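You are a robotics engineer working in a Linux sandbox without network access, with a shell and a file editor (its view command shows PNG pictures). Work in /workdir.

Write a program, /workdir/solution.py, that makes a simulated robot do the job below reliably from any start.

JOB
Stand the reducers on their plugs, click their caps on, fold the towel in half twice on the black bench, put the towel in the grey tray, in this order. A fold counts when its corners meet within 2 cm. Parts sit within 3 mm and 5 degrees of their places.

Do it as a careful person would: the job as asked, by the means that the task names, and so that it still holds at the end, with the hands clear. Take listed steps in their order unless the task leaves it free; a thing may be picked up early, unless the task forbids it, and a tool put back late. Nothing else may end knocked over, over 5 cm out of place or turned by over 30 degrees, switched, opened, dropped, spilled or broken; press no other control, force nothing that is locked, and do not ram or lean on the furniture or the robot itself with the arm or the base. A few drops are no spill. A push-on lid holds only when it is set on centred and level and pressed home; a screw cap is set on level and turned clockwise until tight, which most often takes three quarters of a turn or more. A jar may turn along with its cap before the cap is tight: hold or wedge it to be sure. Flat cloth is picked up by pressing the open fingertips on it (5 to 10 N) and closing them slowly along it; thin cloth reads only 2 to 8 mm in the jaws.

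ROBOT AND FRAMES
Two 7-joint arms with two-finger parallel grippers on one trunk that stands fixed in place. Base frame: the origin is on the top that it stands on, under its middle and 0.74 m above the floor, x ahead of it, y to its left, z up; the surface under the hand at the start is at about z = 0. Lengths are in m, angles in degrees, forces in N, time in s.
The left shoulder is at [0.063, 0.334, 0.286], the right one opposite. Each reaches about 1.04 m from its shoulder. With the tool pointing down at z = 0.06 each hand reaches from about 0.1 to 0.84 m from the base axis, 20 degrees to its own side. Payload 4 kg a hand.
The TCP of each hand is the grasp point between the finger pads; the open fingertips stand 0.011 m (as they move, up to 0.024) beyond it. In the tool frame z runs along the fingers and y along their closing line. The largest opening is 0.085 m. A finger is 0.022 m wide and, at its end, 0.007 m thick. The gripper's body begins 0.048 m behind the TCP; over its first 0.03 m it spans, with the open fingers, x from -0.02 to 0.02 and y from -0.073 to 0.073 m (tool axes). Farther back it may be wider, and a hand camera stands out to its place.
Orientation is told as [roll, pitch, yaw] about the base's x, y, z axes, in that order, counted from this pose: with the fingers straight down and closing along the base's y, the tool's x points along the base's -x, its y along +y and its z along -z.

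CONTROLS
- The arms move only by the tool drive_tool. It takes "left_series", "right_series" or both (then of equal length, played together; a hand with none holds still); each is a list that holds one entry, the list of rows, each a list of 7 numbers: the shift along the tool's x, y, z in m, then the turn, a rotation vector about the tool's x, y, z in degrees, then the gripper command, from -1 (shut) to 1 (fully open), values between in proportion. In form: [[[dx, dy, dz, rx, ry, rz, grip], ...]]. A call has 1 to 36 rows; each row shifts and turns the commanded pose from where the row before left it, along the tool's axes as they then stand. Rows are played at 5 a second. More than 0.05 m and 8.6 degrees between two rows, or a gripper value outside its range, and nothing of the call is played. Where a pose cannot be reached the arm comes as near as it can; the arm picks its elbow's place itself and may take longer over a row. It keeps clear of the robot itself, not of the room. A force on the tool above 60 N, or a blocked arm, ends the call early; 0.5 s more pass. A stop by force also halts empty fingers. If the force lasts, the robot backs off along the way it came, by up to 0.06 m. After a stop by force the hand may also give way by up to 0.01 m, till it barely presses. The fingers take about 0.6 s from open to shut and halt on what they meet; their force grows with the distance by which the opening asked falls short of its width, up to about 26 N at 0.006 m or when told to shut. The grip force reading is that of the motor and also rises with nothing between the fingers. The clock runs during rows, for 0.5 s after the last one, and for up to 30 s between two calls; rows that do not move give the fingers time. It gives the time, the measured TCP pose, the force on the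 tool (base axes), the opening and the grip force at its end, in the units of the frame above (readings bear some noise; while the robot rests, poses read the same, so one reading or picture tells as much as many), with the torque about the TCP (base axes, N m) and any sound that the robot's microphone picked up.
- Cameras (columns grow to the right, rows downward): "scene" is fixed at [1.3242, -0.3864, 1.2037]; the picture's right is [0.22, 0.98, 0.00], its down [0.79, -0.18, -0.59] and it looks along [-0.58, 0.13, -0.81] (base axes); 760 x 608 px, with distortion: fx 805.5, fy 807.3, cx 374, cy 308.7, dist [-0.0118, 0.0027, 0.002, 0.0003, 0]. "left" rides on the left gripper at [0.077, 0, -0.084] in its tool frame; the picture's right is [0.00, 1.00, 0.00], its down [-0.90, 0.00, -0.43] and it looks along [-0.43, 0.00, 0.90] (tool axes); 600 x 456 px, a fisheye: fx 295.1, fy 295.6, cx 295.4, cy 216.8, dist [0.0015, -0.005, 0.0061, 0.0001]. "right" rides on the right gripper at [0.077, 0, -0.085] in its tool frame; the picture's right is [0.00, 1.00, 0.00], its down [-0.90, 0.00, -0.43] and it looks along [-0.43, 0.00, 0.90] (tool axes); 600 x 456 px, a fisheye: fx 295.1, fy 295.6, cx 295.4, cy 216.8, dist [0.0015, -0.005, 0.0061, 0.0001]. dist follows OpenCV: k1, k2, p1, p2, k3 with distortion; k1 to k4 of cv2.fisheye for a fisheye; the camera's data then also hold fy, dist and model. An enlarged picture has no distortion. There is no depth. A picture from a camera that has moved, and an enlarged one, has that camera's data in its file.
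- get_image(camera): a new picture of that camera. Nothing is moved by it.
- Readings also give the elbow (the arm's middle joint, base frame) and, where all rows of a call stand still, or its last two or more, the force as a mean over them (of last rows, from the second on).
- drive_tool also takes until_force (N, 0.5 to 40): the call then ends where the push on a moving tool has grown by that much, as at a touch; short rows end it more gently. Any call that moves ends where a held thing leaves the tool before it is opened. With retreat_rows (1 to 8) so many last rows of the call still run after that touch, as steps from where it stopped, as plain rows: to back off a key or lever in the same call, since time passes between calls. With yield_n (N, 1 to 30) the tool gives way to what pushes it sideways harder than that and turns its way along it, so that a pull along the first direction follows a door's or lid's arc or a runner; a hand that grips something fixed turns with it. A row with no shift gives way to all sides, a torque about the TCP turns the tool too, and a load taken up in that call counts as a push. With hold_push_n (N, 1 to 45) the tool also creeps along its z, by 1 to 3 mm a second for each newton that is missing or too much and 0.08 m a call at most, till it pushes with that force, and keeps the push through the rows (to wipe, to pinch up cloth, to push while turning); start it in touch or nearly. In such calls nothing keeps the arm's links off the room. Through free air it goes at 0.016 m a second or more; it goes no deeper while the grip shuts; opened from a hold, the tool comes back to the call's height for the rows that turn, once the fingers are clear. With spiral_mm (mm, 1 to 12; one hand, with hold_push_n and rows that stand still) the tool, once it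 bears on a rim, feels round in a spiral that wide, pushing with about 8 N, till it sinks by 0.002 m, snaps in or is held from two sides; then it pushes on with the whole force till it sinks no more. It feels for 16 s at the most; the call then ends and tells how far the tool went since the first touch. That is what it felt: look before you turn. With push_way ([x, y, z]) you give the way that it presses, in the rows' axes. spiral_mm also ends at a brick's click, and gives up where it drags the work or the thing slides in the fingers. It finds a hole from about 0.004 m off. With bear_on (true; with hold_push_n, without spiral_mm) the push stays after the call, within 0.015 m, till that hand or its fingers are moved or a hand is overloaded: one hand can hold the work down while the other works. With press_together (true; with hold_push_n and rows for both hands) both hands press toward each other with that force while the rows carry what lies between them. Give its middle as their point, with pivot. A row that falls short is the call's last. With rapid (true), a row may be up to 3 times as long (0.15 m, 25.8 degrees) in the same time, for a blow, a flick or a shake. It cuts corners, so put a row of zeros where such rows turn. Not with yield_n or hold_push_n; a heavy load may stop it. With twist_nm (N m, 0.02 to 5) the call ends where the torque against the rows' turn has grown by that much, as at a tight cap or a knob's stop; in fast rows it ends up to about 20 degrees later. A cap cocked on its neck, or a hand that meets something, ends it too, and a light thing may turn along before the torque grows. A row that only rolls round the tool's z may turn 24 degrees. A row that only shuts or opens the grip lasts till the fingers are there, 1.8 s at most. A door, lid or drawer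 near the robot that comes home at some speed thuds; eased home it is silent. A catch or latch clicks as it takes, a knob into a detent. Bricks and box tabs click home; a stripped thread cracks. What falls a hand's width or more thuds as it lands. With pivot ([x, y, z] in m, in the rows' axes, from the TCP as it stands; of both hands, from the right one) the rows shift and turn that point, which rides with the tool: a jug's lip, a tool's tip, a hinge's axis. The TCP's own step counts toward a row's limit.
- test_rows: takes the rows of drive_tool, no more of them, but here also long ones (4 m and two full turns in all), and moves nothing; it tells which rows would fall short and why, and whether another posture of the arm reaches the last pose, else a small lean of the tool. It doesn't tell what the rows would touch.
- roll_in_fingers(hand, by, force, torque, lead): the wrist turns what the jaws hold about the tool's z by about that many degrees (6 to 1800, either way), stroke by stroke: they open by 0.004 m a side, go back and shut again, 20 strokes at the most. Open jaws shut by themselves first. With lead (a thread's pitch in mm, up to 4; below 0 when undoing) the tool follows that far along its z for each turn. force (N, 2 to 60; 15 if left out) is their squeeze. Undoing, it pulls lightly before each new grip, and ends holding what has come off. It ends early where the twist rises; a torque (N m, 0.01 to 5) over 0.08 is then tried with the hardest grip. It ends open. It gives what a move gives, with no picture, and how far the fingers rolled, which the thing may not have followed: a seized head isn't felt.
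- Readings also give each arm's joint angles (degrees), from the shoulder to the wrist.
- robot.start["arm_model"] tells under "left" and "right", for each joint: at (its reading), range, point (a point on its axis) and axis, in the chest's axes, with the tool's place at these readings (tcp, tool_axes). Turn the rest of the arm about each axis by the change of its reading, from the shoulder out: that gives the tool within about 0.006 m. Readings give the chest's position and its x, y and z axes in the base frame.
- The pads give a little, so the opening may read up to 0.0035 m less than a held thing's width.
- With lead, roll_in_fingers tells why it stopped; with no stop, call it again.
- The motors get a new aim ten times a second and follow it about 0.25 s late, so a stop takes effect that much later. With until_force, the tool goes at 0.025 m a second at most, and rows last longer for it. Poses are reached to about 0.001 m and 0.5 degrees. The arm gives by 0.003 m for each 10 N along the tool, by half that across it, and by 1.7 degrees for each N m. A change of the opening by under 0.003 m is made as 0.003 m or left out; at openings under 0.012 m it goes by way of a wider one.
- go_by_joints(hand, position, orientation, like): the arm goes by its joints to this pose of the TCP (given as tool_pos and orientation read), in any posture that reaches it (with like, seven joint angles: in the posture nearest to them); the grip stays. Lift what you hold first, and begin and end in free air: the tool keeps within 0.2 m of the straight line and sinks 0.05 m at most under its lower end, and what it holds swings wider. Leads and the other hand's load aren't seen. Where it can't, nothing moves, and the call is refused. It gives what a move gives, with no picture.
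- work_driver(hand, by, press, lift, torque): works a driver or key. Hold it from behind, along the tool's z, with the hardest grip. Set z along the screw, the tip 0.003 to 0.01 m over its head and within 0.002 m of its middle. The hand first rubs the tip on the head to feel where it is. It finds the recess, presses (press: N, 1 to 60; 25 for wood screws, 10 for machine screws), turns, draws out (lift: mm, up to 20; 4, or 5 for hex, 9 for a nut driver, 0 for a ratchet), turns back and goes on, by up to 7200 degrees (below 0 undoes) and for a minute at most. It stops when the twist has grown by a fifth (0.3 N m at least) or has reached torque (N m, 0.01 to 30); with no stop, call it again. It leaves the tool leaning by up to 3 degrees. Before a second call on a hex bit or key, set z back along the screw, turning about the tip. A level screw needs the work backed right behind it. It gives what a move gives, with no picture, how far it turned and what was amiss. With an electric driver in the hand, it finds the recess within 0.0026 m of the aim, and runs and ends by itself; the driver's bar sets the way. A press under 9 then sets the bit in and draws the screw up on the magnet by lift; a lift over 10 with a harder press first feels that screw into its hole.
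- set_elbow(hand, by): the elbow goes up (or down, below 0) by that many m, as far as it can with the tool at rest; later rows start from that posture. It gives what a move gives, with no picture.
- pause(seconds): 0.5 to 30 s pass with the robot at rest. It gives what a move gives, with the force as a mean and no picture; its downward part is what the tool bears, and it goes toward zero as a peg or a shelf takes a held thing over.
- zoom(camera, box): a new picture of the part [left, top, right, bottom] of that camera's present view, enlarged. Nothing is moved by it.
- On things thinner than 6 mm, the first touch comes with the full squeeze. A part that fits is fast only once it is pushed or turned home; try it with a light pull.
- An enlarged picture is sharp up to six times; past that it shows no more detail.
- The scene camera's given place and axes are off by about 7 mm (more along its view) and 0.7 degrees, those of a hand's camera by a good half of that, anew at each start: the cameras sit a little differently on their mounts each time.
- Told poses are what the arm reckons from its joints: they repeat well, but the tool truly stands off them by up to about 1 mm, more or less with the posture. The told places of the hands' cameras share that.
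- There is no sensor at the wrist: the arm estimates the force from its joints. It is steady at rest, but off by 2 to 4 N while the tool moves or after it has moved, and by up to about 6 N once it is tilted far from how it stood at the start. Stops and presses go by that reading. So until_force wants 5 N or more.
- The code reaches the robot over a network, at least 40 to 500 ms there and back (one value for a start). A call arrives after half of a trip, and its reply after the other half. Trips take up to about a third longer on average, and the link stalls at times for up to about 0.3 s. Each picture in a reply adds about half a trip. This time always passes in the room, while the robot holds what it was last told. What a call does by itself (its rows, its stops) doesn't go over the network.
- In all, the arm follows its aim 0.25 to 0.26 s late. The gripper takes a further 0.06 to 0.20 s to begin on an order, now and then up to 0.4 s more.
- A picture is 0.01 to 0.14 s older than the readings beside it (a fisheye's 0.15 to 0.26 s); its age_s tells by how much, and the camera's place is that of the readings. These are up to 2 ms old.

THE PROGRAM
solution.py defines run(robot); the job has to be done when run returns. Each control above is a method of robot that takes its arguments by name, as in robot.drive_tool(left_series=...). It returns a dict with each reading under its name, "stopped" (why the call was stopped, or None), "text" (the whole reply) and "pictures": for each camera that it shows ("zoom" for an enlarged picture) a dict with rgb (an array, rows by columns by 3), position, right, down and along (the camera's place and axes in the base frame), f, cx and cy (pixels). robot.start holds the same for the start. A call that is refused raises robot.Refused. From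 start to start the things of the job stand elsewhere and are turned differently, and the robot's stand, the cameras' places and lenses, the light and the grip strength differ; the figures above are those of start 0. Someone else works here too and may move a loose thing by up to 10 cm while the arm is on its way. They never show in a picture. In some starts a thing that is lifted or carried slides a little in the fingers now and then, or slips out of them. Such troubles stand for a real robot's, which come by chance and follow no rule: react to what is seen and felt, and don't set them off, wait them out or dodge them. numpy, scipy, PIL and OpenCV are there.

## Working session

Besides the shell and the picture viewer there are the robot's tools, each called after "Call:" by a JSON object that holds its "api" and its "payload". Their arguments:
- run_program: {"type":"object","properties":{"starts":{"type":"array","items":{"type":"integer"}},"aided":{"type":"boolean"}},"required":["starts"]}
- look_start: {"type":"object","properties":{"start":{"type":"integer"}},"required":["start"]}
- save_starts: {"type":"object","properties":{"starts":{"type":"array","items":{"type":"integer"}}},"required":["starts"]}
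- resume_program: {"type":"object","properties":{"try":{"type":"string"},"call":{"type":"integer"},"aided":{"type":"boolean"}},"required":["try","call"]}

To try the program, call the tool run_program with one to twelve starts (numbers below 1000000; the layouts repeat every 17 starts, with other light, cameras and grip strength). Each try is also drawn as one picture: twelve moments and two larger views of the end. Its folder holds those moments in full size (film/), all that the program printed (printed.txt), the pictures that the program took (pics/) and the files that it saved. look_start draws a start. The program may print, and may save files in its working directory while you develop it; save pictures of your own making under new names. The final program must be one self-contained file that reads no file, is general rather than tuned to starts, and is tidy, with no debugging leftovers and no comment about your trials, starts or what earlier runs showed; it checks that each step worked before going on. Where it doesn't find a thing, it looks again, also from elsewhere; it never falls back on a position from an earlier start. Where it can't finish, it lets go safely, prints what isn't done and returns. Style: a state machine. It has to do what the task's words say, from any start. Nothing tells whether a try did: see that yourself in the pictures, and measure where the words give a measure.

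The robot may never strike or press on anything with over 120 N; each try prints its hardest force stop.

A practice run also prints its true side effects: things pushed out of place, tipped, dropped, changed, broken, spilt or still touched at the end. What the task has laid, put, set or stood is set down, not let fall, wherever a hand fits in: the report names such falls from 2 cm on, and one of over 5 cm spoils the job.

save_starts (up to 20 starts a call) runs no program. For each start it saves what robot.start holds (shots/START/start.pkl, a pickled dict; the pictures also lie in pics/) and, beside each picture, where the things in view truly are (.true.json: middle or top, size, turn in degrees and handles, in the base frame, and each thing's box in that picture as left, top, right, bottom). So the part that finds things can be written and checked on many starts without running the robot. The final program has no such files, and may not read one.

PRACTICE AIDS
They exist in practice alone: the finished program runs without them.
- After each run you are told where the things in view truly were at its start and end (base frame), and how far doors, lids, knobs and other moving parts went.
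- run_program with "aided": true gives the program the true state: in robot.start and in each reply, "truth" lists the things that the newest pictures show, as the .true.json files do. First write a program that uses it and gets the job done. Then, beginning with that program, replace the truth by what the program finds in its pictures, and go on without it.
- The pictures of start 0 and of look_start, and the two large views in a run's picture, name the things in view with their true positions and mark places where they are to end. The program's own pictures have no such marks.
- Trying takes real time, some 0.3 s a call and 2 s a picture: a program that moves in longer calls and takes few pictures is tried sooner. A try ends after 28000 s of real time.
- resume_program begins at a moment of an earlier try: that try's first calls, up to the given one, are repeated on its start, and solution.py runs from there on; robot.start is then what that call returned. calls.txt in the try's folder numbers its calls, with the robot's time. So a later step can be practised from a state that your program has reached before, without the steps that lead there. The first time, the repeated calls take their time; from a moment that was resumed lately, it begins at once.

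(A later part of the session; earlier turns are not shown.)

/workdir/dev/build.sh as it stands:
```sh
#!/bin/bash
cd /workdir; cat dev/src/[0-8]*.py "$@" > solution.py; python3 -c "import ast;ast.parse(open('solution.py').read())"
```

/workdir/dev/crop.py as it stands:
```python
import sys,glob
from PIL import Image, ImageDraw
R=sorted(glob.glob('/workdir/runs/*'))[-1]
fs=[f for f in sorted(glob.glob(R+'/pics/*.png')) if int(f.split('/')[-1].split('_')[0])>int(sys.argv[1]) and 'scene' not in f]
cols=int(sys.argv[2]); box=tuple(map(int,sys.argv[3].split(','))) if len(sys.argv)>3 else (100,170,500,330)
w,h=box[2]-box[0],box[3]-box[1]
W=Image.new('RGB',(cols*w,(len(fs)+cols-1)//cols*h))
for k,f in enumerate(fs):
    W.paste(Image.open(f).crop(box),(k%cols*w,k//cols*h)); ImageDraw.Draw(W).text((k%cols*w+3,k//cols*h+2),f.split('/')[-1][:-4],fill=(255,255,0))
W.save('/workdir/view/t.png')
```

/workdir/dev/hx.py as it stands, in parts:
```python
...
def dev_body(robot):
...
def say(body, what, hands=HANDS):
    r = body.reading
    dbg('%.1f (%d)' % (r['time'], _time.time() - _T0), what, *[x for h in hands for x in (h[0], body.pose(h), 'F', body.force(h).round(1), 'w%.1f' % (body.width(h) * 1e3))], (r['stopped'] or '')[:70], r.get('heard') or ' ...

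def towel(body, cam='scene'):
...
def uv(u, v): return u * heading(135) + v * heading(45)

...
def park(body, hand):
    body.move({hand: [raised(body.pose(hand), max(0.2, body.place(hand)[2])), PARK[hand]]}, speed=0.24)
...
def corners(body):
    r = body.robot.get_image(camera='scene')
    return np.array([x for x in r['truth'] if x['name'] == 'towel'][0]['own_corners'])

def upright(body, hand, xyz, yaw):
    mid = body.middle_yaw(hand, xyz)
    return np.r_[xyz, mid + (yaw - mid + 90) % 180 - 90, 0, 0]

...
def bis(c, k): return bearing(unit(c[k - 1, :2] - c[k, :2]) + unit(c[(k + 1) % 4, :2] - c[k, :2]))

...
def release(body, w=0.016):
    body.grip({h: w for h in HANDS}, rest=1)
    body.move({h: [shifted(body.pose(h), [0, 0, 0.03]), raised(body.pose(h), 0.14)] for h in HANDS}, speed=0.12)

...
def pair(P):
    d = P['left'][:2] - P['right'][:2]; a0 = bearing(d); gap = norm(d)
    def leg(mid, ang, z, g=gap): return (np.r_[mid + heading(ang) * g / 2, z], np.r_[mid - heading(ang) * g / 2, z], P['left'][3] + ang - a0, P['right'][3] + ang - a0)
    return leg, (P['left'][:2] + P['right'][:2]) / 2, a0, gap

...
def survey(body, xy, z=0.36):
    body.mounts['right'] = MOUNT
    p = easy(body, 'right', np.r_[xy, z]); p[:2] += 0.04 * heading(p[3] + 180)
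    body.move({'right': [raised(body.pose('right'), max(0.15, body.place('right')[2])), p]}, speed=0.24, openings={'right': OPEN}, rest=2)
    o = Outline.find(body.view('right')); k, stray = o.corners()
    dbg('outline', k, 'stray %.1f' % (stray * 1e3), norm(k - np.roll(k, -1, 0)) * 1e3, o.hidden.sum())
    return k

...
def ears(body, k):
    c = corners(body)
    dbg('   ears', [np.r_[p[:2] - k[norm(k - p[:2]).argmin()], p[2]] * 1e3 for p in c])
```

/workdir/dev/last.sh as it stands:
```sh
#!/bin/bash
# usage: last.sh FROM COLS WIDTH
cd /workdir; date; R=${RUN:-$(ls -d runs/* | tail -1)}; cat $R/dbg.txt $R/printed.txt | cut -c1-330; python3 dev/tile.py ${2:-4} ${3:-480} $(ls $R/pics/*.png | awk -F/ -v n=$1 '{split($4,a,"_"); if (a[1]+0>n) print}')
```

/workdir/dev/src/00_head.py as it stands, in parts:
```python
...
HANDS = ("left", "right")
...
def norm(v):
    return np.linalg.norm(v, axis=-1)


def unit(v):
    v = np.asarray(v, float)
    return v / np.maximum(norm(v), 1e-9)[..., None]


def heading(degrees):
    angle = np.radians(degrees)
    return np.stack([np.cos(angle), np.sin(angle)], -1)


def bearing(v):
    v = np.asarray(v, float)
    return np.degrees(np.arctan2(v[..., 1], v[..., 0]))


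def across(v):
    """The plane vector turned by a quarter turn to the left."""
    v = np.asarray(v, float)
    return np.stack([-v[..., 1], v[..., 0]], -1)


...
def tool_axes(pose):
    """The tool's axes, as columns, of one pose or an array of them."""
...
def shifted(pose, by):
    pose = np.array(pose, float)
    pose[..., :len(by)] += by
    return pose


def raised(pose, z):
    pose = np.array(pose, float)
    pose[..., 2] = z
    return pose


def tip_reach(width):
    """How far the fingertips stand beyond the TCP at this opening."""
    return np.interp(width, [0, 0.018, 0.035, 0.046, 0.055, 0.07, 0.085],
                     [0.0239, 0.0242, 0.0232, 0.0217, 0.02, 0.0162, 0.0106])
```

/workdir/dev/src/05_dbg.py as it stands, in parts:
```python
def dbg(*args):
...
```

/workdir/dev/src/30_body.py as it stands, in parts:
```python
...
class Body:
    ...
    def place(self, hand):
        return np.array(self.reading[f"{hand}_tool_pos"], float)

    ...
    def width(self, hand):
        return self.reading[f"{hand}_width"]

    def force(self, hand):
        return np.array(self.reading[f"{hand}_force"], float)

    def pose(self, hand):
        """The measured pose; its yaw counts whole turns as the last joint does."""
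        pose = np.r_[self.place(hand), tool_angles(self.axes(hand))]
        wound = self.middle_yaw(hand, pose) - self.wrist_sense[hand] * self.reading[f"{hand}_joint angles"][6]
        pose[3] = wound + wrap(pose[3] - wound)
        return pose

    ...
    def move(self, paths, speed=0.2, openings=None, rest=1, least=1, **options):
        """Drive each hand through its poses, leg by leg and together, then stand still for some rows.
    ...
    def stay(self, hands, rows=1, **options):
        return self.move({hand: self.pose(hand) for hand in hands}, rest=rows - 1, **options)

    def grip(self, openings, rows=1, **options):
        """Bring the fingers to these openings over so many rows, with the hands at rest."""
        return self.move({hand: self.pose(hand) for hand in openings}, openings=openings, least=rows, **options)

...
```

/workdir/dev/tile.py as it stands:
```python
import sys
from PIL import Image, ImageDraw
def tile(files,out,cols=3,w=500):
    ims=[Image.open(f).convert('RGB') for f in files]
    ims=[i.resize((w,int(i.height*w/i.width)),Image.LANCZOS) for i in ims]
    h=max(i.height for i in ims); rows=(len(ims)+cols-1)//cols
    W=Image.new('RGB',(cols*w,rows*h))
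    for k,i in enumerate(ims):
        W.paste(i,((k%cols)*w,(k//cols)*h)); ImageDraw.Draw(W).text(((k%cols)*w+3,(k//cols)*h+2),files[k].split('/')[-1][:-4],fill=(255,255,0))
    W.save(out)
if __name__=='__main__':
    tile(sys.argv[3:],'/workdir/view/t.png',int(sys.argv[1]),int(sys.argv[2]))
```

Call:
{"api": "resume_program", "payload": {"try": "018_start1", "call": 390, "aided": true}}

```text
start 1: the program ran to its end; ended at 625 s after 12 calls; force stops 0; side effects: glass cloth is still touched; picture: runs/027_start1/film.png
truly, at the start (base frame, m): large reducer middle [0.919, -0.383, 0.023], turned 167.0 degrees; large reducer middle [0.763, -0.408, 0.023], turned -86.0 degrees; large reducer middle [0.711, -0.279, 0.023], turned 152.0 degrees; small reducer middle [0.845, -0.304, 0.02], turned -171.0 degrees; small reducer middle [0.821, -0.53, 0.02], turned 50.0 degrees; small reducer middle [0.766, -0.215, 0.02], turned -1.0 degrees; red dust cap middle [0.618, -0.243, 0.006], turned 142.0 degrees; red dust cap middle [0.638, -0.123, 0.006], turned -48.0 degrees; red dust cap middle [0.502, -0.314, 0.006], turned -46.0 degrees; yellow dust cap middle [0.463, -0.251, 0.006], turned -55.0 degrees; yellow dust cap middle [0.492, -0.057, 0.006], turned 88.0 degrees; yellow dust cap middle [0.571, -0.158, 0.006], turned 57.0 degrees; towel middle [0.381, -0.154, 0.027], its own corners [[0.456, -0.217, 0.001], [0.369, -0.261, 0.001], [0.374, -0.218, 0.033], [0.412, -0.032, 0.001]], 22% lying open; black bench top [0.376, -0.26, 0.0], turned 135.0 degrees; towel tray top [0.229, 0.1, 0.004], turned 139.0 degrees; fittings leaflet middle [0.471, -0.613, 0.133], turned 149.0 degrees
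truly, at the end (base frame, m): large reducer middle [0.682, -0.521, 0.035], turned 127.0 degrees; large reducer middle [0.629, -0.467, 0.035], turned -85.0 degrees; large reducer middle [0.576, -0.414, 0.035], turned 139.0 degrees; small reducer middle [0.68, -0.416, 0.032], turned -173.0 degrees; small reducer middle [0.733, -0.469, 0.032], turned 76.0 degrees; small reducer middle [0.626, -0.363, 0.032], turned 2.0 degrees; red dust cap middle [0.629, -0.467, 0.054], turned 147.0 degrees; red dust cap middle [0.682, -0.521, 0.054], turned -58.0 degrees; red dust cap middle [0.576, -0.414, 0.054], turned -14.0 degrees; yellow dust cap middle [0.626, -0.363, 0.049], turned -54.0 degrees; yellow dust cap middle [0.733, -0.469, 0.049], turned 90.0 degrees; yellow dust cap middle [0.68, -0.417, 0.05], turned 70.0 degrees; towel middle [0.476, -0.13, 0.001], its own corners [[0.714, -0.104, 0.001], [0.51, 0.086, 0.001], [0.236, -0.163, 0.005], [0.445, -0.363, 0.001]], 99% lying open; black bench top [0.376, -0.26, 0.0], turned 135.0 degrees; towel tray top [0.229, 0.1, 0.004], turned 139.0 degrees; grey tray middle [0.229, 0.1, 0.013], turned 139.0 degrees
```

```bash
cd /workdir/dev; ./last.sh 452 4 400 | uniq
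```

```text
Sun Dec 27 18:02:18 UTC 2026
622.1 (11) part l [0.510 0.083 0.026 179.4 0.500 -0.600] F [1.3 -2.9 6.2] w8.8 r [0.698 -0.105 0.026 269.2 0.200 0.000] F [-4.0 3.5 6.3] w11.2  
   moved [[-9.0 2.0 0.000] [4.0 -14.0 0.000] [6.0 4.0 0.000] [10.0 5.0 0.000]]
623.6 (15) risen l [0.507 0.086 0.026 179.5 -0.100 -0.200] F [-0.600 0.200 3.3] w13.2 r [0.700 -0.109 0.026 269.0 0.000 0.000] F [0.100 0.600 1.5] w10.5  
625.0 (18) shut l [0.507 0.086 0.026 179.5 -0.100 -0.200] F [-1.1 0.400 0.900] w2.0 r [0.700 -0.109 0.026 269.0 0.000 0.000] F [0.000 0.700 1.1] w0.5 stopped in row 1 (right hand): the held thing left the tool; the comma 
   moved [[2.0 5.0 0.000] [2.0 -13.0 0.000] [6.0 6.0 0.000] [11.0 9.0 0.000]]
  towel [[0.714 -0.104 0.001] [0.510 0.086 0.001] [0.236 -0.163 0.005] [0.445 -0.363 0.001]] sides [0.279 0.370 0.289 0.373] diag [0.482 0.454] {'centre': [0.476, -0.13, 0.001], 'top_z': 0.013, 'lies_open': 0.99}
```

View /workdir/view/t.png

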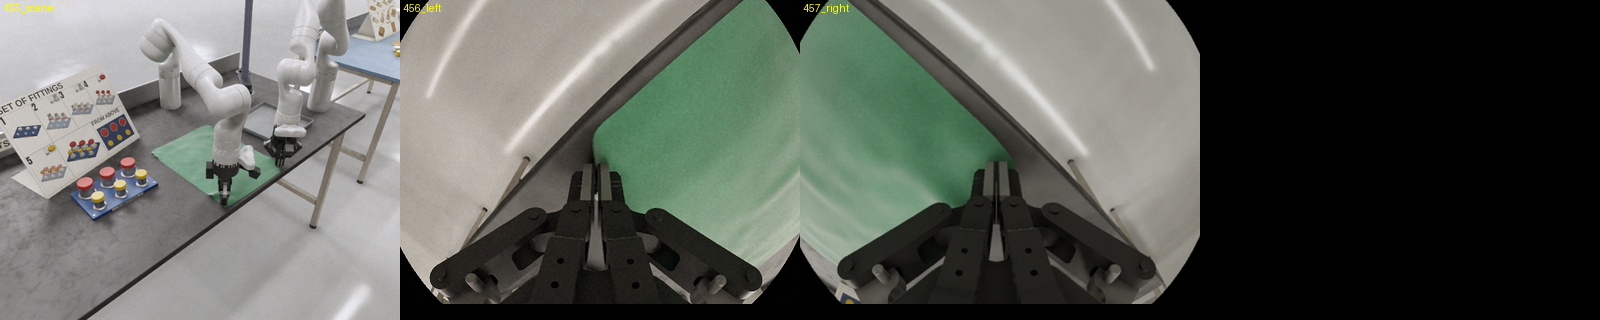

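```bash
cd /workdir/dev; cat >> hx.py <<'E'

def pinch5(body, W, opening=0.044, force=6, over=0.12, rows=5, part=0.013, rise=0.0):
    P = {h: np.r_[w[0], tip_reach(opening) + 0.001, w[1], 0, 0] for h, w in W.items()}
    body.move({h: [raised(body.pose(h), max(over, body.place(h)[2])), raised(P[h], over), raised(P[h], 0.04)] for h in P}, openings={h: opening for h in P}, rest=1)
    body.move(P, speed=0.06, rest=1)
    body.stay(list(P), 4, hold_push_n=force)
    if rise:
        body.grip({h: part for h in P}, rows=rows, hold_push_n=force, rest=0)
        body.move({h: shifted(body.pose(h), [0, 0, rise]) for h in P}, rest=0)
        body.grip({h: 0.0 for h in P}, rest=0)
    else:
        body.grip({h: 0.0 for h in P}, rows=rows, hold_push_n=force, rest=0)
    say(body, 'shut', list(P))
    return {h: body.pose(h) for h in P}
E
cat > e16.py <<'E'

def run(robot):
    body = dev_body(robot)
    over = 0.2
    for name, along, inset, turn, opening, rise in [('edge', 0.045, 0.014, 0, 0.044, 0.003), ('across', 0.022, 0.022, 'x', 0.044, 0.003), ('across loaded', 0.02, 0.02, 'x', 0.044, 0), ('deep bis', 0.025, 0.025, 'b', 0.044, 0.003), ('bis', 0.0085, 0.0085, 'b', 0.04, 0), ('bis', 0.0085, 0.0085, 'b', 0.04, 0)]:
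        c = corners(body); W = {}
        for h, k, j, i in (('left', 1, 2, 0), ('right', 0, 3, 1)):
            long, short = unit(c[j, :2] - c[k, :2]), unit(c[i, :2] - c[k, :2])
            close = {0: bearing(long), 'b': bis(c, k), 'x': bis(c, k) + 90}[turn]
            W[h] = (c[k, :2] + along * long + inset * short, upright(body, h, c[k], close + 90)[3])
        dbg(name)
        P = pinch5(body, W, opening, over=over, rise=rise); over = 0.06
        dbg('   moved', (corners(body) - c) * 1e3)
        body.move({h: raised(P[h], 0.08) for h in P}); say(body, 'up')
        body.robot.get_image(camera='left'); body.robot.get_image(camera='right')
        fw = heading(45) * 0.018
        body.move({h: raised(shifted(P[h], fw), 0.031) for h in P}, speed=0.1)
        body.grip({h: 0.04 for h in HANDS}, rest=0)
        body.move({h: raised(shifted(P[h], fw), 0.07) for h in P}, speed=0.12, rest=2)
        towel(body, 'left'); towel(body, 'right')
E
./build.sh dev/hx.py dev/e16.py
```

```text
(no output)
```

Call:
{"api": "resume_program", "payload": {"try": "018_start1", "call": 390, "aided": true}}

```text
start 1: the program ran to its end; ended at 723 s after 90 calls; force stops 0; side effects: none; picture: runs/028_start1/film.png
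truly, at the start (base frame, m): large reducer middle [0.919, -0.383, 0.023], turned 167.0 degrees; large reducer middle [0.763, -0.408, 0.023], turned -86.0 degrees; large reducer middle [0.711, -0.279, 0.023], turned 152.0 degrees; small reducer middle [0.845, -0.304, 0.02], turned -171.0 degrees; small reducer middle [0.821, -0.53, 0.02], turned 50.0 degrees; small reducer middle [0.766, -0.215, 0.02], turned -1.0 degrees; red dust cap middle [0.618, -0.243, 0.006], turned 142.0 degrees; red dust cap middle [0.638, -0.123, 0.006], turned -48.0 degrees; red dust cap middle [0.502, -0.314, 0.006], turned -46.0 degrees; yellow dust cap middle [0.463, -0.251, 0.006], turned -55.0 degrees; yellow dust cap middle [0.492, -0.057, 0.006], turned 88.0 degrees; yellow dust cap middle [0.571, -0.158, 0.006], turned 57.0 degrees; towel middle [0.381, -0.154, 0.027], its own corners [[0.456, -0.217, 0.001], [0.369, -0.261, 0.001], [0.374, -0.218, 0.033], [0.412, -0.032, 0.001]], 22% lying open; black bench top [0.376, -0.26, 0.0], turned 135.0 degrees; towel tray top [0.229, 0.1, 0.004], turned 139.0 degrees; fittings leaflet middle [0.471, -0.613, 0.133], turned 149.0 degrees
truly, at the end (base frame, m): large reducer middle [0.682, -0.521, 0.035], turned 127.0 degrees; large reducer middle [0.629, -0.467, 0.035], turned -85.0 degrees; large reducer middle [0.576, -0.414, 0.035], turned 139.0 degrees; small reducer middle [0.68, -0.416, 0.032], turned -173.0 degrees; small reducer middle [0.733, -0.469, 0.032], turned 76.0 degrees; small reducer middle [0.626, -0.363, 0.032], turned 2.0 degrees; red dust cap middle [0.629, -0.467, 0.054], turned 147.0 degrees; red dust cap middle [0.682, -0.521, 0.054], turned -58.0 degrees; red dust cap middle [0.576, -0.414, 0.054], turned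 -14.0 degrees; yellow dust cap middle [0.626, -0.363, 0.049], turned -54.0 degrees; yellow dust cap middle [0.733, -0.469, 0.049], turned 90.0 degrees; yellow dust cap middle [0.68, -0.417, 0.05], turned 70.0 degrees; towel middle [0.578, -0.078, 0.004], its own corners [[0.701, -0.155, 0.001], [0.48, 0.035, 0.002], [0.369, -0.11, 0.004], [0.601, -0.284, 0.001]], 66% lying open; black bench top [0.376, -0.26, 0.0], turned 135.0 degrees; grey tray middle [0.229, 0.1, 0.013], turned 139.0 degrees
```

```bash
cd /workdir/dev; cat $(ls -d ../runs/* | tail -1)/{dbg,printed}.txt | uniq | cut -c1-230; python3 crop.py 446 4 120,120,480,330
```

```text
edge
629.7 (22) shut l [0.484 0.057 0.026 134.0 0.100 -0.100] F [-1.4 0.700 3.2] w2.7 r [0.669 -0.130 0.026 133.3 0.000 0.000] F [-0.300 0.300 1.7] w2.5  
   moved [[-10.0 -11.0 0.000] [-12.0 -11.0 0.000] [12.0 10.0 0.000] [14.0 9.0 0.000]]
631.0 (25) up l [0.484 0.057 0.079 134.0 0.200 -0.100] F [1.1 2.3 -1.4] w2.7 r [0.669 -0.130 0.080 133.3 -0.100 0.000] F [0.400 0.800 2.2] w2.5  
  towel [[0.671 -0.139 0.001] [0.498 0.079 0.004] [0.258 -0.150 0.005] [0.466 -0.351 0.001]] sides [0.278 0.332 0.289 0.295] diag [0.413 0.431] {'centre': [0.495, -0.123, 0.003], 'top_z': 0.028, 'lies_open': 0.9}
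across
649.6 (59) shut l [0.496 0.046 0.026 86.1 0.300 -0.100] F [1.0 1.0 3.4] w2.0 r [0.642 -0.137 0.027 177.2 -0.000 0.100] F [-0.700 2.5 0.100] w0.8  
   moved [[2.0 10.0 0.000] [-19.0 -4.0 6.0] [5.0 7.0 0.000] [7.0 8.0 0.000]]
650.9 (63) up l [0.496 0.047 0.080 86.1 0.400 -0.100] F [-0.300 -1.3 -0.600] w1.5 r [0.642 -0.138 0.080 177.2 -0.000 0.100] F [-0.300 2.2 0.400] w0.8  
  towel [[0.674 -0.143 0.003] [0.479 0.070 0.001] [0.268 -0.134 0.005] [0.472 -0.341 0.001]] sides [0.289 0.294 0.291 0.283] diag [0.406 0.411] {'centre': [0.502, -0.114, 0.002], 'top_z': 0.017, 'lies_open': 0.86}
across loaded
667.1 (93) shut l [0.481 0.039 0.026 88.4 0.200 0.400] F [2.3 -2.1 5.8] w0.0 r [0.645 -0.138 0.026 179.1 -0.100 0.500] F [-3.9 3.6 6.5] w5.5  
   moved [[2.0 -9.0 0.000] [-9.0 -5.0 0.000] [6.0 0.000 0.000] [15.0 11.0 0.000]]
668.5 (97) up l [0.478 0.042 0.075 88.4 0.000 -0.100] F [1.2 1.2 0.500] w0.0 r [0.646 -0.142 0.077 178.5 0.200 0.200] F [1.4 0.800 1.4] w2.5  
  towel [[0.676 -0.169 0.013] [0.492 0.056 0.002] [0.286 -0.142 0.005] [0.511 -0.324 0.001]] sides [0.291 0.286 0.289 0.227] diag [0.391 0.380] {'centre': [0.518, -0.115, 0.004], 'top_z': 0.028, 'lies_open': 0.77}
deep bis
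688.9 (134) shut l [0.490 0.019 0.026 176.5 0.500 -0.100] F [0.300 -0.500 1.5] w2.7 r [0.642 -0.167 0.026 266.3 0.100 0.100] F [-0.100 1.1 1.4] w2.0  
   moved [[-23.0 -4.0 -12.0] [-4.0 -23.0 -1.0] [15.0 -9.0 0.000] [21.0 -3.0 0.000]]
690.2 (137) up l [0.490 0.019 0.079 176.5 0.200 0.000] F [0.400 -0.100 -1.2] w2.0 r [0.642 -0.168 0.080 266.3 0.200 0.000] F [1.5 2.2 1.7] w2.0  
  towel [[0.672 -0.169 0.008] [0.496 0.058 0.002] [0.316 -0.154 0.005] [0.553 -0.321 0.001]] sides [0.287 0.278 0.290 0.193] diag [0.356 0.383] {'centre': [0.538, -0.111, 0.004], 'top_z': 0.033, 'lies_open': 0.74}
bis
702.5 (159) shut l [0.496 0.043 0.025 179.0 0.400 -0.300] F [-0.100 0.000 5.1] w2.5 r [0.662 -0.169 0.026 270.0 0.000 -0.200] F [0.100 0.200 6.0] w2.0  
   moved [[-9.0 -4.0 -7.0] [2.0 -15.0 -1.0] [21.0 5.0 0.000] [19.0 3.0 0.000]]
703.8 (163) up l [0.495 0.044 0.076 179.0 0.200 0.000] F [-1.0 1.7 -0.400] w2.5 r [0.661 -0.168 0.077 269.9 -0.100 0.000] F [0.700 0.900 2.1] w2.0  
  towel [[0.687 -0.159 0.001] [0.483 0.043 0.001] [0.353 -0.140 0.004] [0.590 -0.306 0.001]] sides [0.287 0.224 0.289 0.176] diag [0.335 0.365] {'centre': [0.566, -0.093, 0.004], 'top_z': 0.039, 'lies_open': 0.71}
bis
717.5 (191) shut l [0.486 0.030 0.026 184.8 0.400 -0.400] F [-0.100 0.100 5.2] w2.5 r [0.678 -0.159 0.026 275.7 0.400 0.200] F [0.500 0.200 6.5] w2.0  
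   moved [[-10.0 0.000 -1.0] [2.0 -13.0 -1.0] [6.0 18.0 0.000] [-1.0 8.0 0.000]]
718.9 (196) up l [0.485 0.030 0.076 184.8 0.000 -0.200] F [-1.1 0.000 -2.2] w2.5 r [0.676 -0.159 0.077 275.7 0.300 0.400] F [-1.0 2.5 1.0] w2.0  
  towel [[0.701 -0.155 0.001] [0.480 0.035 0.002] [0.369 -0.110 0.004] [0.601 -0.284 0.001]] sides [0.291 0.183 0.290 0.163] diag [0.335 0.341] {'centre': [0.578, -0.078, 0.004], 'top_z': 0.033, 'lies_open': 0.66}
```

View /workdir/view/t.png

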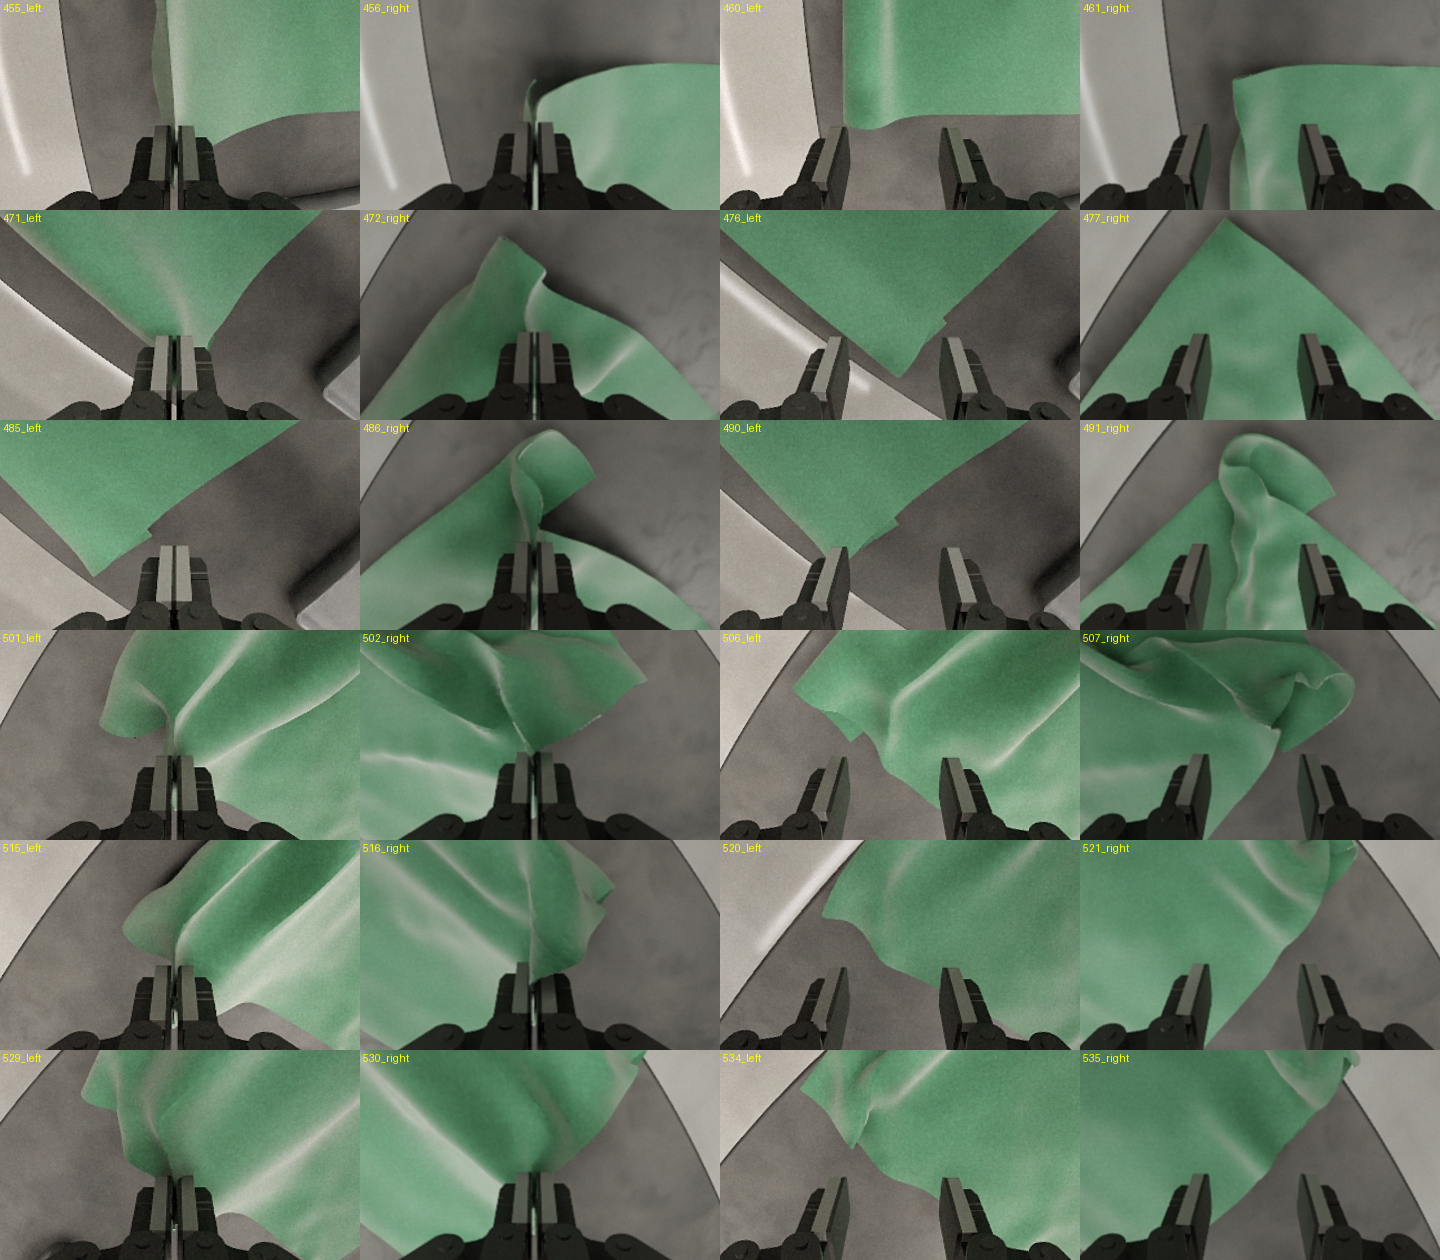

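```bash
cd /workdir/dev; cat >> hx.py <<'E'

def duo2(body, P, legs, **k):
    """legs: (mid, ang, z, gap, tilt, way): tilt leans the hands so that the fingers point back along way"""
    a0 = bearing(P['left'][:2] - P['right'][:2]); paths = {h: [] for h in HANDS}
    for mid, ang, z, gap, tilt, way in legs:
        for h, s in (('left', 1), ('right', -1)):
            p = np.r_[mid + s * heading(ang) * gap / 2, z, P[h][3] + ang - a0, 0, tilt]
            if tool_axes(p)[:2, 2] @ heading(way) > 0: p[5] *= -1
            p[:3] -= tool_axes(p)[:, 2] * 0.024
            paths[h].append(p)
    return body.move(paths, **k)

def offs(c, way, pairs=((0, 3), (1, 2))):
    w = heading(way)
    return [np.array([(c[a] - c[b])[:2] @ w, (c[a] - c[b])[:2] @ across(w), (c[a] - c[b])[2]]) * 1e3 for a, b in pairs]
E
cat > e17.py <<'E'

def run(robot):
    body = dev_body(robot)
    c0 = corners(body)
    side = unit(c0[1, :2] - c0[0, :2] + c0[2, :2] - c0[3, :2]); a = bearing(side)
    P = pinch5(body, {'left': ((c0[1, :2] + c0[2, :2]) / 2 - 0.014 * side, a), 'right': ((c0[0, :2] + c0[3, :2]) / 2 + 0.014 * side, a)}, over=0.2, rise=0.003)
    dbg('   moved', (corners(body) - c0)[:, :2] @ heading(225) * 1e3)
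    leg, mid, a0, gap = pair(P)
    duo2(body, P, [(mid, a0, 0.21, gap, 0, 0)], speed=0.12)
    hang = 0.178
    for way, extra, tilt, drag in [(225, 0, 0, 0.04), (45, 0, 0, 0.04), (225, 0.004, 0, 0.04), (45, 0.004, 0, 0.04), (225, 0.004, 40, 0.04), (45, 0.004, 40, 0.04), (225, 0.004, 0, 0.0), (45, 0.004, 0, 0.1)]:
        w = heading(way); end = uv(-0.42, 0.12 if way == 225 else 0.34); g = gap + extra
        duo2(body, P, [(end - w * (hang + drag + 0.02), 135, hang + 0.03, g, 0, way)], speed=0.12, rest=4)
        c = corners(body); f = (body.force('right') - body.force('left')) @ heading(135)
        duo2(body, P, [(end - w * (hang + drag - 0.03), 135, hang - 0.02, g, 0, way), (end - w * (0.02 + drag / 2), 135, 0.03, g, tilt, way), (end, 135, 0.010, g, tilt, way)], speed=0.1)
        d = corners(body)
        dbg(way, extra, tilt, drag, 'F', f, 'hang', offs(c, 225), 'laid', offs(d, 225), 'len', (end - d[:, :2]) @ w * 1e3, d[:, 2] * 1e3, [body.width(h) * 1e3 for h in HANDS])
        body.robot.get_image(camera='right')
        duo2(body, P, [(end - w * 0.1, 135, hang + 0.03, g, 0, way)], speed=0.15, rest=0)
E
./build.sh dev/hx.py dev/e17.py
```

```text
(no output)
```

Call:
{"api": "resume_program", "payload": {"try": "018_start1", "call": 390, "aided": true}}

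```text
start 1: the program crashed; ended at 634 s after 11 calls; force stops 0; side effects: glass cloth is still touched; picture: runs/029_start1/film.png
truly, at the start (base frame, m): large reducer middle [0.919, -0.383, 0.023], turned 167.0 degrees; large reducer middle [0.763, -0.408, 0.023], turned -86.0 degrees; large reducer middle [0.711, -0.279, 0.023], turned 152.0 degrees; small reducer middle [0.845, -0.304, 0.02], turned -171.0 degrees; small reducer middle [0.821, -0.53, 0.02], turned 50.0 degrees; small reducer middle [0.766, -0.215, 0.02], turned -1.0 degrees; red dust cap middle [0.618, -0.243, 0.006], turned 142.0 degrees; red dust cap middle [0.638, -0.123, 0.006], turned -48.0 degrees; red dust cap middle [0.502, -0.314, 0.006], turned -46.0 degrees; yellow dust cap middle [0.463, -0.251, 0.006], turned -55.0 degrees; yellow dust cap middle [0.492, -0.057, 0.006], turned 88.0 degrees; yellow dust cap middle [0.571, -0.158, 0.006], turned 57.0 degrees; towel middle [0.381, -0.154, 0.027], its own corners [[0.456, -0.217, 0.001], [0.369, -0.261, 0.001], [0.374, -0.218, 0.033], [0.412, -0.032, 0.001]], 22% lying open; black bench top [0.376, -0.26, 0.0], turned 135.0 degrees; towel tray top [0.229, 0.1, 0.004], turned 139.0 degrees; fittings leaflet middle [0.471, -0.613, 0.133], turned 149.0 degrees
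truly, at the end (base frame, m): large reducer middle [0.682, -0.521, 0.035], turned 127.0 degrees; large reducer middle [0.629, -0.467, 0.035], turned -85.0 degrees; large reducer middle [0.576, -0.414, 0.035], turned 139.0 degrees; small reducer middle [0.68, -0.416, 0.032], turned -173.0 degrees; small reducer middle [0.733, -0.469, 0.032], turned 76.0 degrees; small reducer middle [0.626, -0.363, 0.032], turned 2.0 degrees; red dust cap middle [0.629, -0.467, 0.054], turned 147.0 degrees; red dust cap middle [0.682, -0.521, 0.054], turned -58.0 degrees; red dust cap middle [0.576, -0.414, 0.054], turned -14.0 degrees; yellow dust cap middle [0.626, -0.363, 0.049], turned -54.0 degrees; yellow dust cap middle [0.733, -0.469, 0.049], turned 90.0 degrees; yellow dust cap middle [0.68, -0.417, 0.05], turned 70.0 degrees; towel middle [0.554, -0.047, 0.119], its own corners [[0.659, -0.151, 0.028], [0.447, 0.042, 0.027], [0.434, 0.043, 0.031], [0.654, -0.141, 0.034]], 8% lying open; black bench top [0.376, -0.26, 0.0], turned 135.0 degrees; towel tray top [0.229, 0.1, 0.004], turned 139.0 degrees; grey tray middle [0.229, 0.1, 0.013], turned 139.0 degrees
Traceback (most recent call last):
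  File "solution.py", line 1331, in run
    c = corners(body); f = (body.force('right') - body.force('left')) @ heading(135)
                           ~~~~~~~~~~~~~~~~~~~~~~~~~~~~~~~~~~~~~~~~~~~^~~~~~~~~~~~~~
ValueError: matmul: Input operand 1 has a mismatch in its core dimension 0, with gufunc signature (n?,k),(k,m?)->(n?,m?) (size 2 is different from 3)
```

```bash
cd /workdir/dev; cat $(ls -d ../runs/* | tail -1)/{dbg,printed}.txt | uniq | cut -c1-260; python3 crop.py 446 4 0,150,600,330
```

```text
628.3 (26) shut l [0.379 -0.046 0.026 134.7 0.200 -0.200] F [-0.600 -0.400 1.9] w2.7 r [0.563 -0.230 0.027 134.9 -0.300 -0.400] F [-1.4 2.8 2.7] w2.7  
   moved [14.8 17.0 -14.1 -20.5]
Traceback (most recent call last):
  File "solution.py", line 1331, in run
    c = corners(body); f = (body.force('right') - body.force('left')) @ heading(135)
                           ~~~~~~~~~~~~~~~~~~~~~~~~~~~~~~~~~~~~~~~~~~~^~~~~~~~~~~~~~
ValueError: matmul: Input operand 1 has a mismatch in its core dimension 0, with gufunc signature (n?,k),(k,m?)->(n?,m?) (size 2 is different from 3)Traceback (most recent call last):
    fh = fp.fileno()
         ^^^^^^^^^
AttributeError: '_idat' object has no attribute 'fileno'

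During handling of the above exception, another exception occurred:

Traceback (most recent call last):
  File "/workdir/dev/crop.py", line 10, in <module>
    W.save('/workdir/view/t.png')
    ~~~~~~^^^^^^^^^^^^^^^^^^^^^^^
ValueError: cannot write empty image
```

View /workdir/view/t.png

```bash
cd /workdir/dev; sed -i "s/(body.force('right') - body.force('left')) @ heading(135)/(body.force('right') - body.force('left'))[:2] @ heading(135)/" e17.py; ./build.sh dev/hx.py dev/e17.py
```

```text
(no output)
```

Call:
{"api": "resume_program", "payload": {"try": "018_start1", "call": 390, "aided": true}}

```text
start 1: the program ran to its end; ended at 708 s after 57 calls; force stops 0; side effects: glass cloth is still touched; picture: runs/030_start1/film.png
truly, at the start (base frame, m): large reducer middle [0.919, -0.383, 0.023], turned 167.0 degrees; large reducer middle [0.763, -0.408, 0.023], turned -86.0 degrees; large reducer middle [0.711, -0.279, 0.023], turned 152.0 degrees; small reducer middle [0.845, -0.304, 0.02], turned -171.0 degrees; small reducer middle [0.821, -0.53, 0.02], turned 50.0 degrees; small reducer middle [0.766, -0.215, 0.02], turned -1.0 degrees; red dust cap middle [0.618, -0.243, 0.006], turned 142.0 degrees; red dust cap middle [0.638, -0.123, 0.006], turned -48.0 degrees; red dust cap middle [0.502, -0.314, 0.006], turned -46.0 degrees; yellow dust cap middle [0.463, -0.251, 0.006], turned -55.0 degrees; yellow dust cap middle [0.492, -0.057, 0.006], turned 88.0 degrees; yellow dust cap middle [0.571, -0.158, 0.006], turned 57.0 degrees; towel middle [0.381, -0.154, 0.027], its own corners [[0.456, -0.217, 0.001], [0.369, -0.261, 0.001], [0.374, -0.218, 0.033], [0.412, -0.032, 0.001]], 22% lying open; black bench top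 [0.376, -0.26, 0.0], turned 135.0 degrees; towel tray top [0.229, 0.1, 0.004], turned 139.0 degrees; fittings leaflet middle [0.471, -0.613, 0.133], turned 149.0 degrees
truly, at the end (base frame, m): large reducer middle [0.682, -0.521, 0.035], turned 127.0 degrees; large reducer middle [0.629, -0.467, 0.035], turned -85.0 degrees; large reducer middle [0.576, -0.414, 0.035], turned 139.0 degrees; small reducer middle [0.68, -0.416, 0.032], turned -173.0 degrees; small reducer middle [0.733, -0.469, 0.032], turned 76.0 degrees; small reducer middle [0.626, -0.363, 0.032], turned 2.0 degrees; red dust cap middle [0.629, -0.467, 0.054], turned 147.0 degrees; red dust cap middle [0.682, -0.521, 0.054], turned -58.0 degrees; red dust cap middle [0.576, -0.414, 0.054], turned -14.0 degrees; yellow dust cap middle [0.626, -0.363, 0.049], turned -54.0 degrees; yellow dust cap middle [0.733, -0.469, 0.049], turned 90.0 degrees; yellow dust cap middle [0.68, -0.417, 0.05], turned 70.0 degrees; towel middle [0.467, -0.134, 0.12], its own corners [[0.571, -0.239, 0.028], [0.354, -0.046, 0.03], [0.343, -0.049, 0.032], [0.566, -0.231, 0.033]], 8% lying open; black bench top [0.376, -0.26, 0.0], turned 135.0 degrees; towel tray top [0.229, 0.1, 0.004], turned 139.0 degrees; grey tray middle [0.229, 0.1, 0.013], turned 139.0 degrees
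```

```bash
cd /workdir/dev; cat $(ls -d ../runs/* | tail -1)/{dbg,printed}.txt | uniq | cut -c1-260; python3 crop.py 446 3 0,150,600,330
```

```text
628.3 (20) shut l [0.379 -0.046 0.026 134.7 0.200 -0.200] F [-0.600 -0.400 1.9] w2.7 r [0.563 -0.230 0.027 134.9 -0.300 -0.400] F [-1.4 2.8 2.7] w2.7  
   moved [14.8 17.0 -14.1 -20.5]
225 0 0 0.040 F -0.495 hang [[3.5 10.6 -6.0] [-7.8 10.6 -4.0]] laid [[-9.2 12.0 -2.0] [-12.0 9.2 0.000]] len [181.2 179.8 167.8 172.0] [8.0 1.0 1.0 10.0] [2.7 2.7]
45 0 0 0.040 F 2.1 hang [[4.2 9.9 -6.0] [-7.1 8.5 -2.0]] laid [[-5.7 11.3 3.0] [-3.5 7.8 -4.0]] len [168.9 175.2 178.8 174.5] [4.0 3.0 7.0 1.0] [2.7 3.2]
225 0.004 0 0.040 F 1.3 hang [[2.8 9.9 -6.0] [-7.1 7.1 -2.0]] laid [[-12.7 11.3 -2.0] [-10.6 7.8 0.000]] len [179.8 179.1 168.5 167.1] [9.0 1.0 1.0 11.0] [2.7 2.7]
45 0.004 0 0.040 F 1.5 hang [[2.1 9.2 -6.0] [-7.8 7.8 -1.000]] laid [[-3.5 12.0 3.0] [-1.4 7.1 -4.0]] len [171.0 177.4 178.8 174.5] [4.0 3.0 7.0 1.0] [2.7 2.7]
225 0.004 40 0.040 F 2.5 hang [[0.707 9.2 -7.0] [-6.4 6.4 -1.0]] laid [[-12.0 10.6 0.000] [-5.7 5.7 0.000]] len [192.5 194.0 188.3 180.5] [11.0 1.0 1.0 11.0] [2.7 2.7]
45 0.004 40 0.040 F 0.990 hang [[2.1 10.6 -5.0] [-6.4 7.8 0.000]] laid [[-9.2 10.6 3.0] [-7.1 7.1 -3.0]] len [208.5 207.1 214.1 217.7] [4.0 3.0 6.0 1.0] [2.7 2.7]
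225 0.004 0 0.000 F 1.3 hang [[2.1 9.2 -7.0] [-8.5 7.1 -2.0]] laid [[-14.8 7.8 -7.0] [-11.3 5.7 0.000]] len [179.1 179.1 167.8 164.3] [4.0 1.0 1.0 11.0] [3.2 2.7]
45 0.004 0 0.100 F 3.3 hang [[2.1 9.2 -6.0] [-7.8 7.8 -1.000]] laid [[-4.2 11.3 3.0] [-2.1 7.8 -4.0]] len [171.0 177.4 179.5 175.2] [4.0 3.0 7.0 1.0] [2.7 3.2]
```

View /workdir/view/t.png

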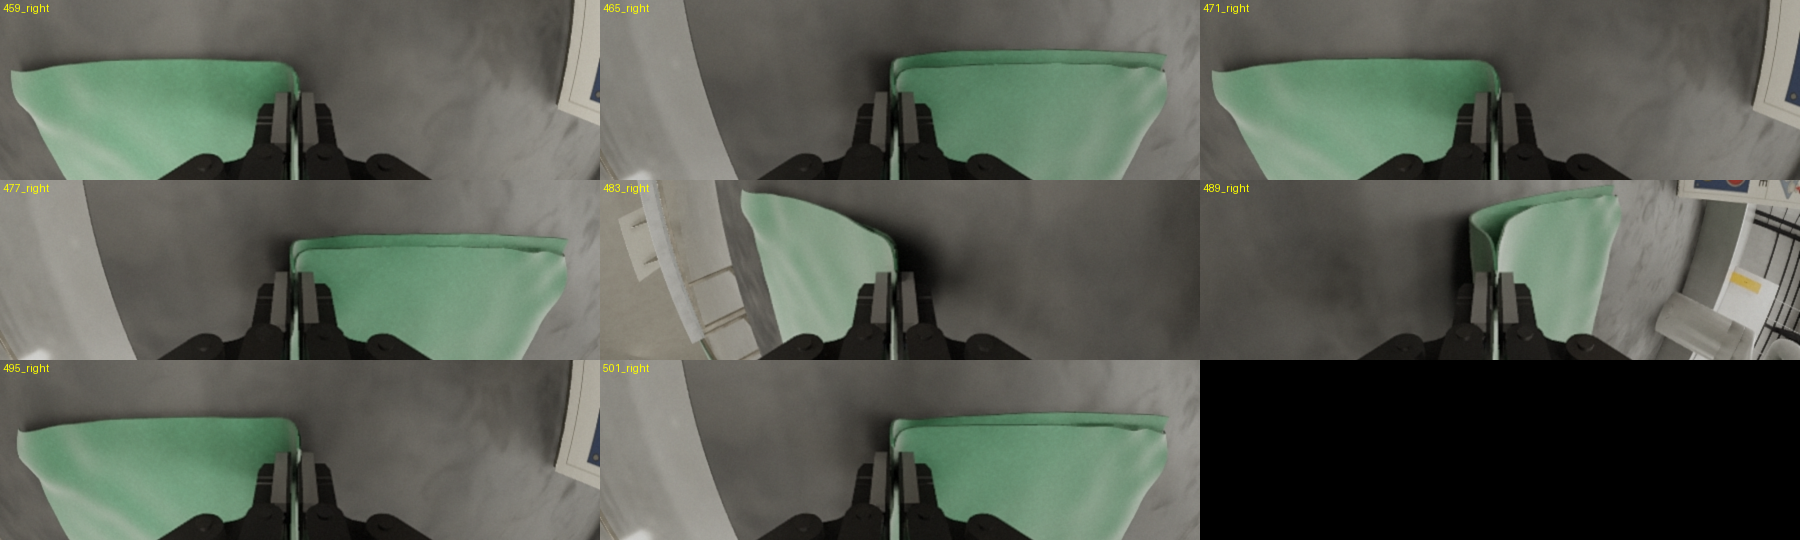

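```bash
cd /workdir/dev; cat >> hx.py <<'E'

def lay2(body, P, end, ang, way, hang, gap, drag=0.04, z=0.008, speed=0.1):
    w = heading(way)
    duo2(body, P, [(end - w * (hang + drag + 0.02), ang, hang + 0.03, gap, 0, way)], speed=0.12, rest=4)
    c = corners(body)
    duo2(body, P, [(end - w * (hang + drag - 0.03), ang, hang - 0.02, gap, 0, way), (end - w * (0.02 + drag / 2), ang, 0.03, gap, 0, way), (end, ang, z, gap, 0, way)], speed=speed)
    return c

def frame(c, way, origin):
    w = heading(way)
    return np.c_[(origin - c[:, :2]) @ w, (c[:, :2] - origin) @ across(w), c[:, 2]] * 1e3
E
cat > e18.py <<'E'

def run(robot):
    body = dev_body(robot)
    k = survey(body, uv(-0.42, 0.25), 0.42); ears(body, k)
    k = np.array([k[norm(k - p[:2]).argmin()] for p in corners(body)])
    side = unit(k[1] - k[0]); a = bearing(side)
    d = 0.194 - 0.0037
    W = {'left': (k[1] + d * unit(k[2] - k[1]) - 0.014 * side, a), 'right': (k[0] + d * unit(k[3] - k[0]) + 0.014 * side, a)}
    c0 = corners(body)
    P = pinch5(body, W, over=0.2, rise=0.003)
    dbg('   moved', frame(corners(body), 225, 0) - frame(c0, 225, 0))
    leg, mid, a0, gap = pair(P)
    duo2(body, P, [(mid, a0, 0.21, gap, 0, 0)], speed=0.12)
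    end = uv(-0.44, 0.1)
    c = lay2(body, P, end, 160, 250, 0.178, gap + 0.003)
    dbg('hang', offs(c, 250), 'laid', offs(corners(body), 250))
    release(body, 0.03)
    dbg('free', offs(corners(body), 250)); towel(body, 'left'); towel(body, 'right')
    park(body, 'left'); survey(body, uv(-0.41, 0.18))
E
./build.sh dev/hx.py dev/e18.py
```

```text
(no output)
```

Call:
{"api": "resume_program", "payload": {"try": "018_start1", "call": 390, "aided": true}}

```text
start 1: the program ran to its end; ended at 651 s after 25 calls; force stops 0; side effects: none; picture: runs/031_start1/film.png
truly, at the start (base frame, m): large reducer middle [0.919, -0.383, 0.023], turned 167.0 degrees; large reducer middle [0.763, -0.408, 0.023], turned -86.0 degrees; large reducer middle [0.711, -0.279, 0.023], turned 152.0 degrees; small reducer middle [0.845, -0.304, 0.02], turned -171.0 degrees; small reducer middle [0.821, -0.53, 0.02], turned 50.0 degrees; small reducer middle [0.766, -0.215, 0.02], turned -1.0 degrees; red dust cap middle [0.618, -0.243, 0.006], turned 142.0 degrees; red dust cap middle [0.638, -0.123, 0.006], turned -48.0 degrees; red dust cap middle [0.502, -0.314, 0.006], turned -46.0 degrees; yellow dust cap middle [0.463, -0.251, 0.006], turned -55.0 degrees; yellow dust cap middle [0.492, -0.057, 0.006], turned 88.0 degrees; yellow dust cap middle [0.571, -0.158, 0.006], turned 57.0 degrees; towel middle [0.381, -0.154, 0.027], its own corners [[0.456, -0.217, 0.001], [0.369, -0.261, 0.001], [0.374, -0.218, 0.033], [0.412, -0.032, 0.001]], 22% lying open; black bench top [0.376, -0.26, 0.0], turned 135.0 degrees; towel tray top [0.229, 0.1, 0.004], turned 139.0 degrees; fittings leaflet middle [0.471, -0.613, 0.133], turned 149.0 degrees
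truly, at the end (base frame, m): large reducer middle [0.682, -0.521, 0.035], turned 127.0 degrees; large reducer middle [0.629, -0.467, 0.035], turned -85.0 degrees; large reducer middle [0.576, -0.414, 0.035], turned 139.0 degrees; small reducer middle [0.68, -0.416, 0.032], turned -173.0 degrees; small reducer middle [0.733, -0.469, 0.032], turned 76.0 degrees; small reducer middle [0.626, -0.363, 0.032], turned 2.0 degrees; red dust cap middle [0.629, -0.467, 0.054], turned 147.0 degrees; red dust cap middle [0.682, -0.521, 0.054], turned -58.0 degrees; red dust cap middle [0.576, -0.414, 0.054], turned -14.0 degrees; yellow dust cap middle [0.626, -0.363, 0.049], turned -54.0 degrees; yellow dust cap middle [0.733, -0.469, 0.049], turned 90.0 degrees; yellow dust cap middle [0.68, -0.417, 0.05], turned 70.0 degrees; towel middle [0.414, -0.166, 0.002], its own corners [[0.587, -0.143, 0.001], [0.319, -0.026, 0.002], [0.3, -0.028, 0.001], [0.571, -0.127, 0.01]], 53% lying open; black bench top [0.376, -0.26, 0.0], turned 135.0 degrees; towel tray top [0.229, 0.1, 0.004], turned 139.0 degrees; grey tray middle [0.229, 0.1, 0.013], turned 139.0 degrees
```

```bash
cd /workdir/dev; R=$(ls -d ../runs/* | tail -1); cat $R/{dbg,printed}.txt | uniq | cut -c1-260; tail -1 $R/calls.txt
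```

```text
outline [[0.428 -0.387] [0.712 -0.111] [0.508 0.099] [0.226 -0.174]] stray 10.1 [395.7 293.6 392.9 293.5] 0
   ears [[-0.375 2.4 1.0] [-1.1 -0.474 1.0] [4.1 5.0 5.0] [5.9 14.7 1.0]]
630.5 (23) shut l [0.382 -0.043 0.026 134.2 0.100 0.200] F [-0.800 -1.3 1.9] w2.5 r [0.566 -0.233 0.027 134.3 0.100 0.100] F [-1.4 2.3 1.6] w2.7  
   moved [[-39.6 17.0 0.000] [-9.9 17.0 0.000] [20.5 -2.1 0.000] [19.1 0.707 0.000]]
hang [[5.2 17.9 5.0] [-9.2 13.7 -4.0]] laid [[10.2 21.8 -9.0] [-8.4 17.2 1.0]]
free [[9.6 20.5 -9.0] [-8.4 17.2 1.0]]
  towel [[0.587 -0.143 0.001] [0.319 -0.026 0.002] [0.300 -0.028 0.001] [0.571 -0.127 0.010]] sides [0.292 0.019 0.289 0.024] diag [0.309 0.272] {'centre': [0.414, -0.166, 0.002], 'top_z': 0.014, 'lies_open': 0.53}
outline [[0.593 -0.134] [0.301 -0.017] [0.238 -0.209] [0.517 -0.310]] stray 12.0 [314.1 202.5 296.6 191.9] 0
415 651.0 s get_image
```

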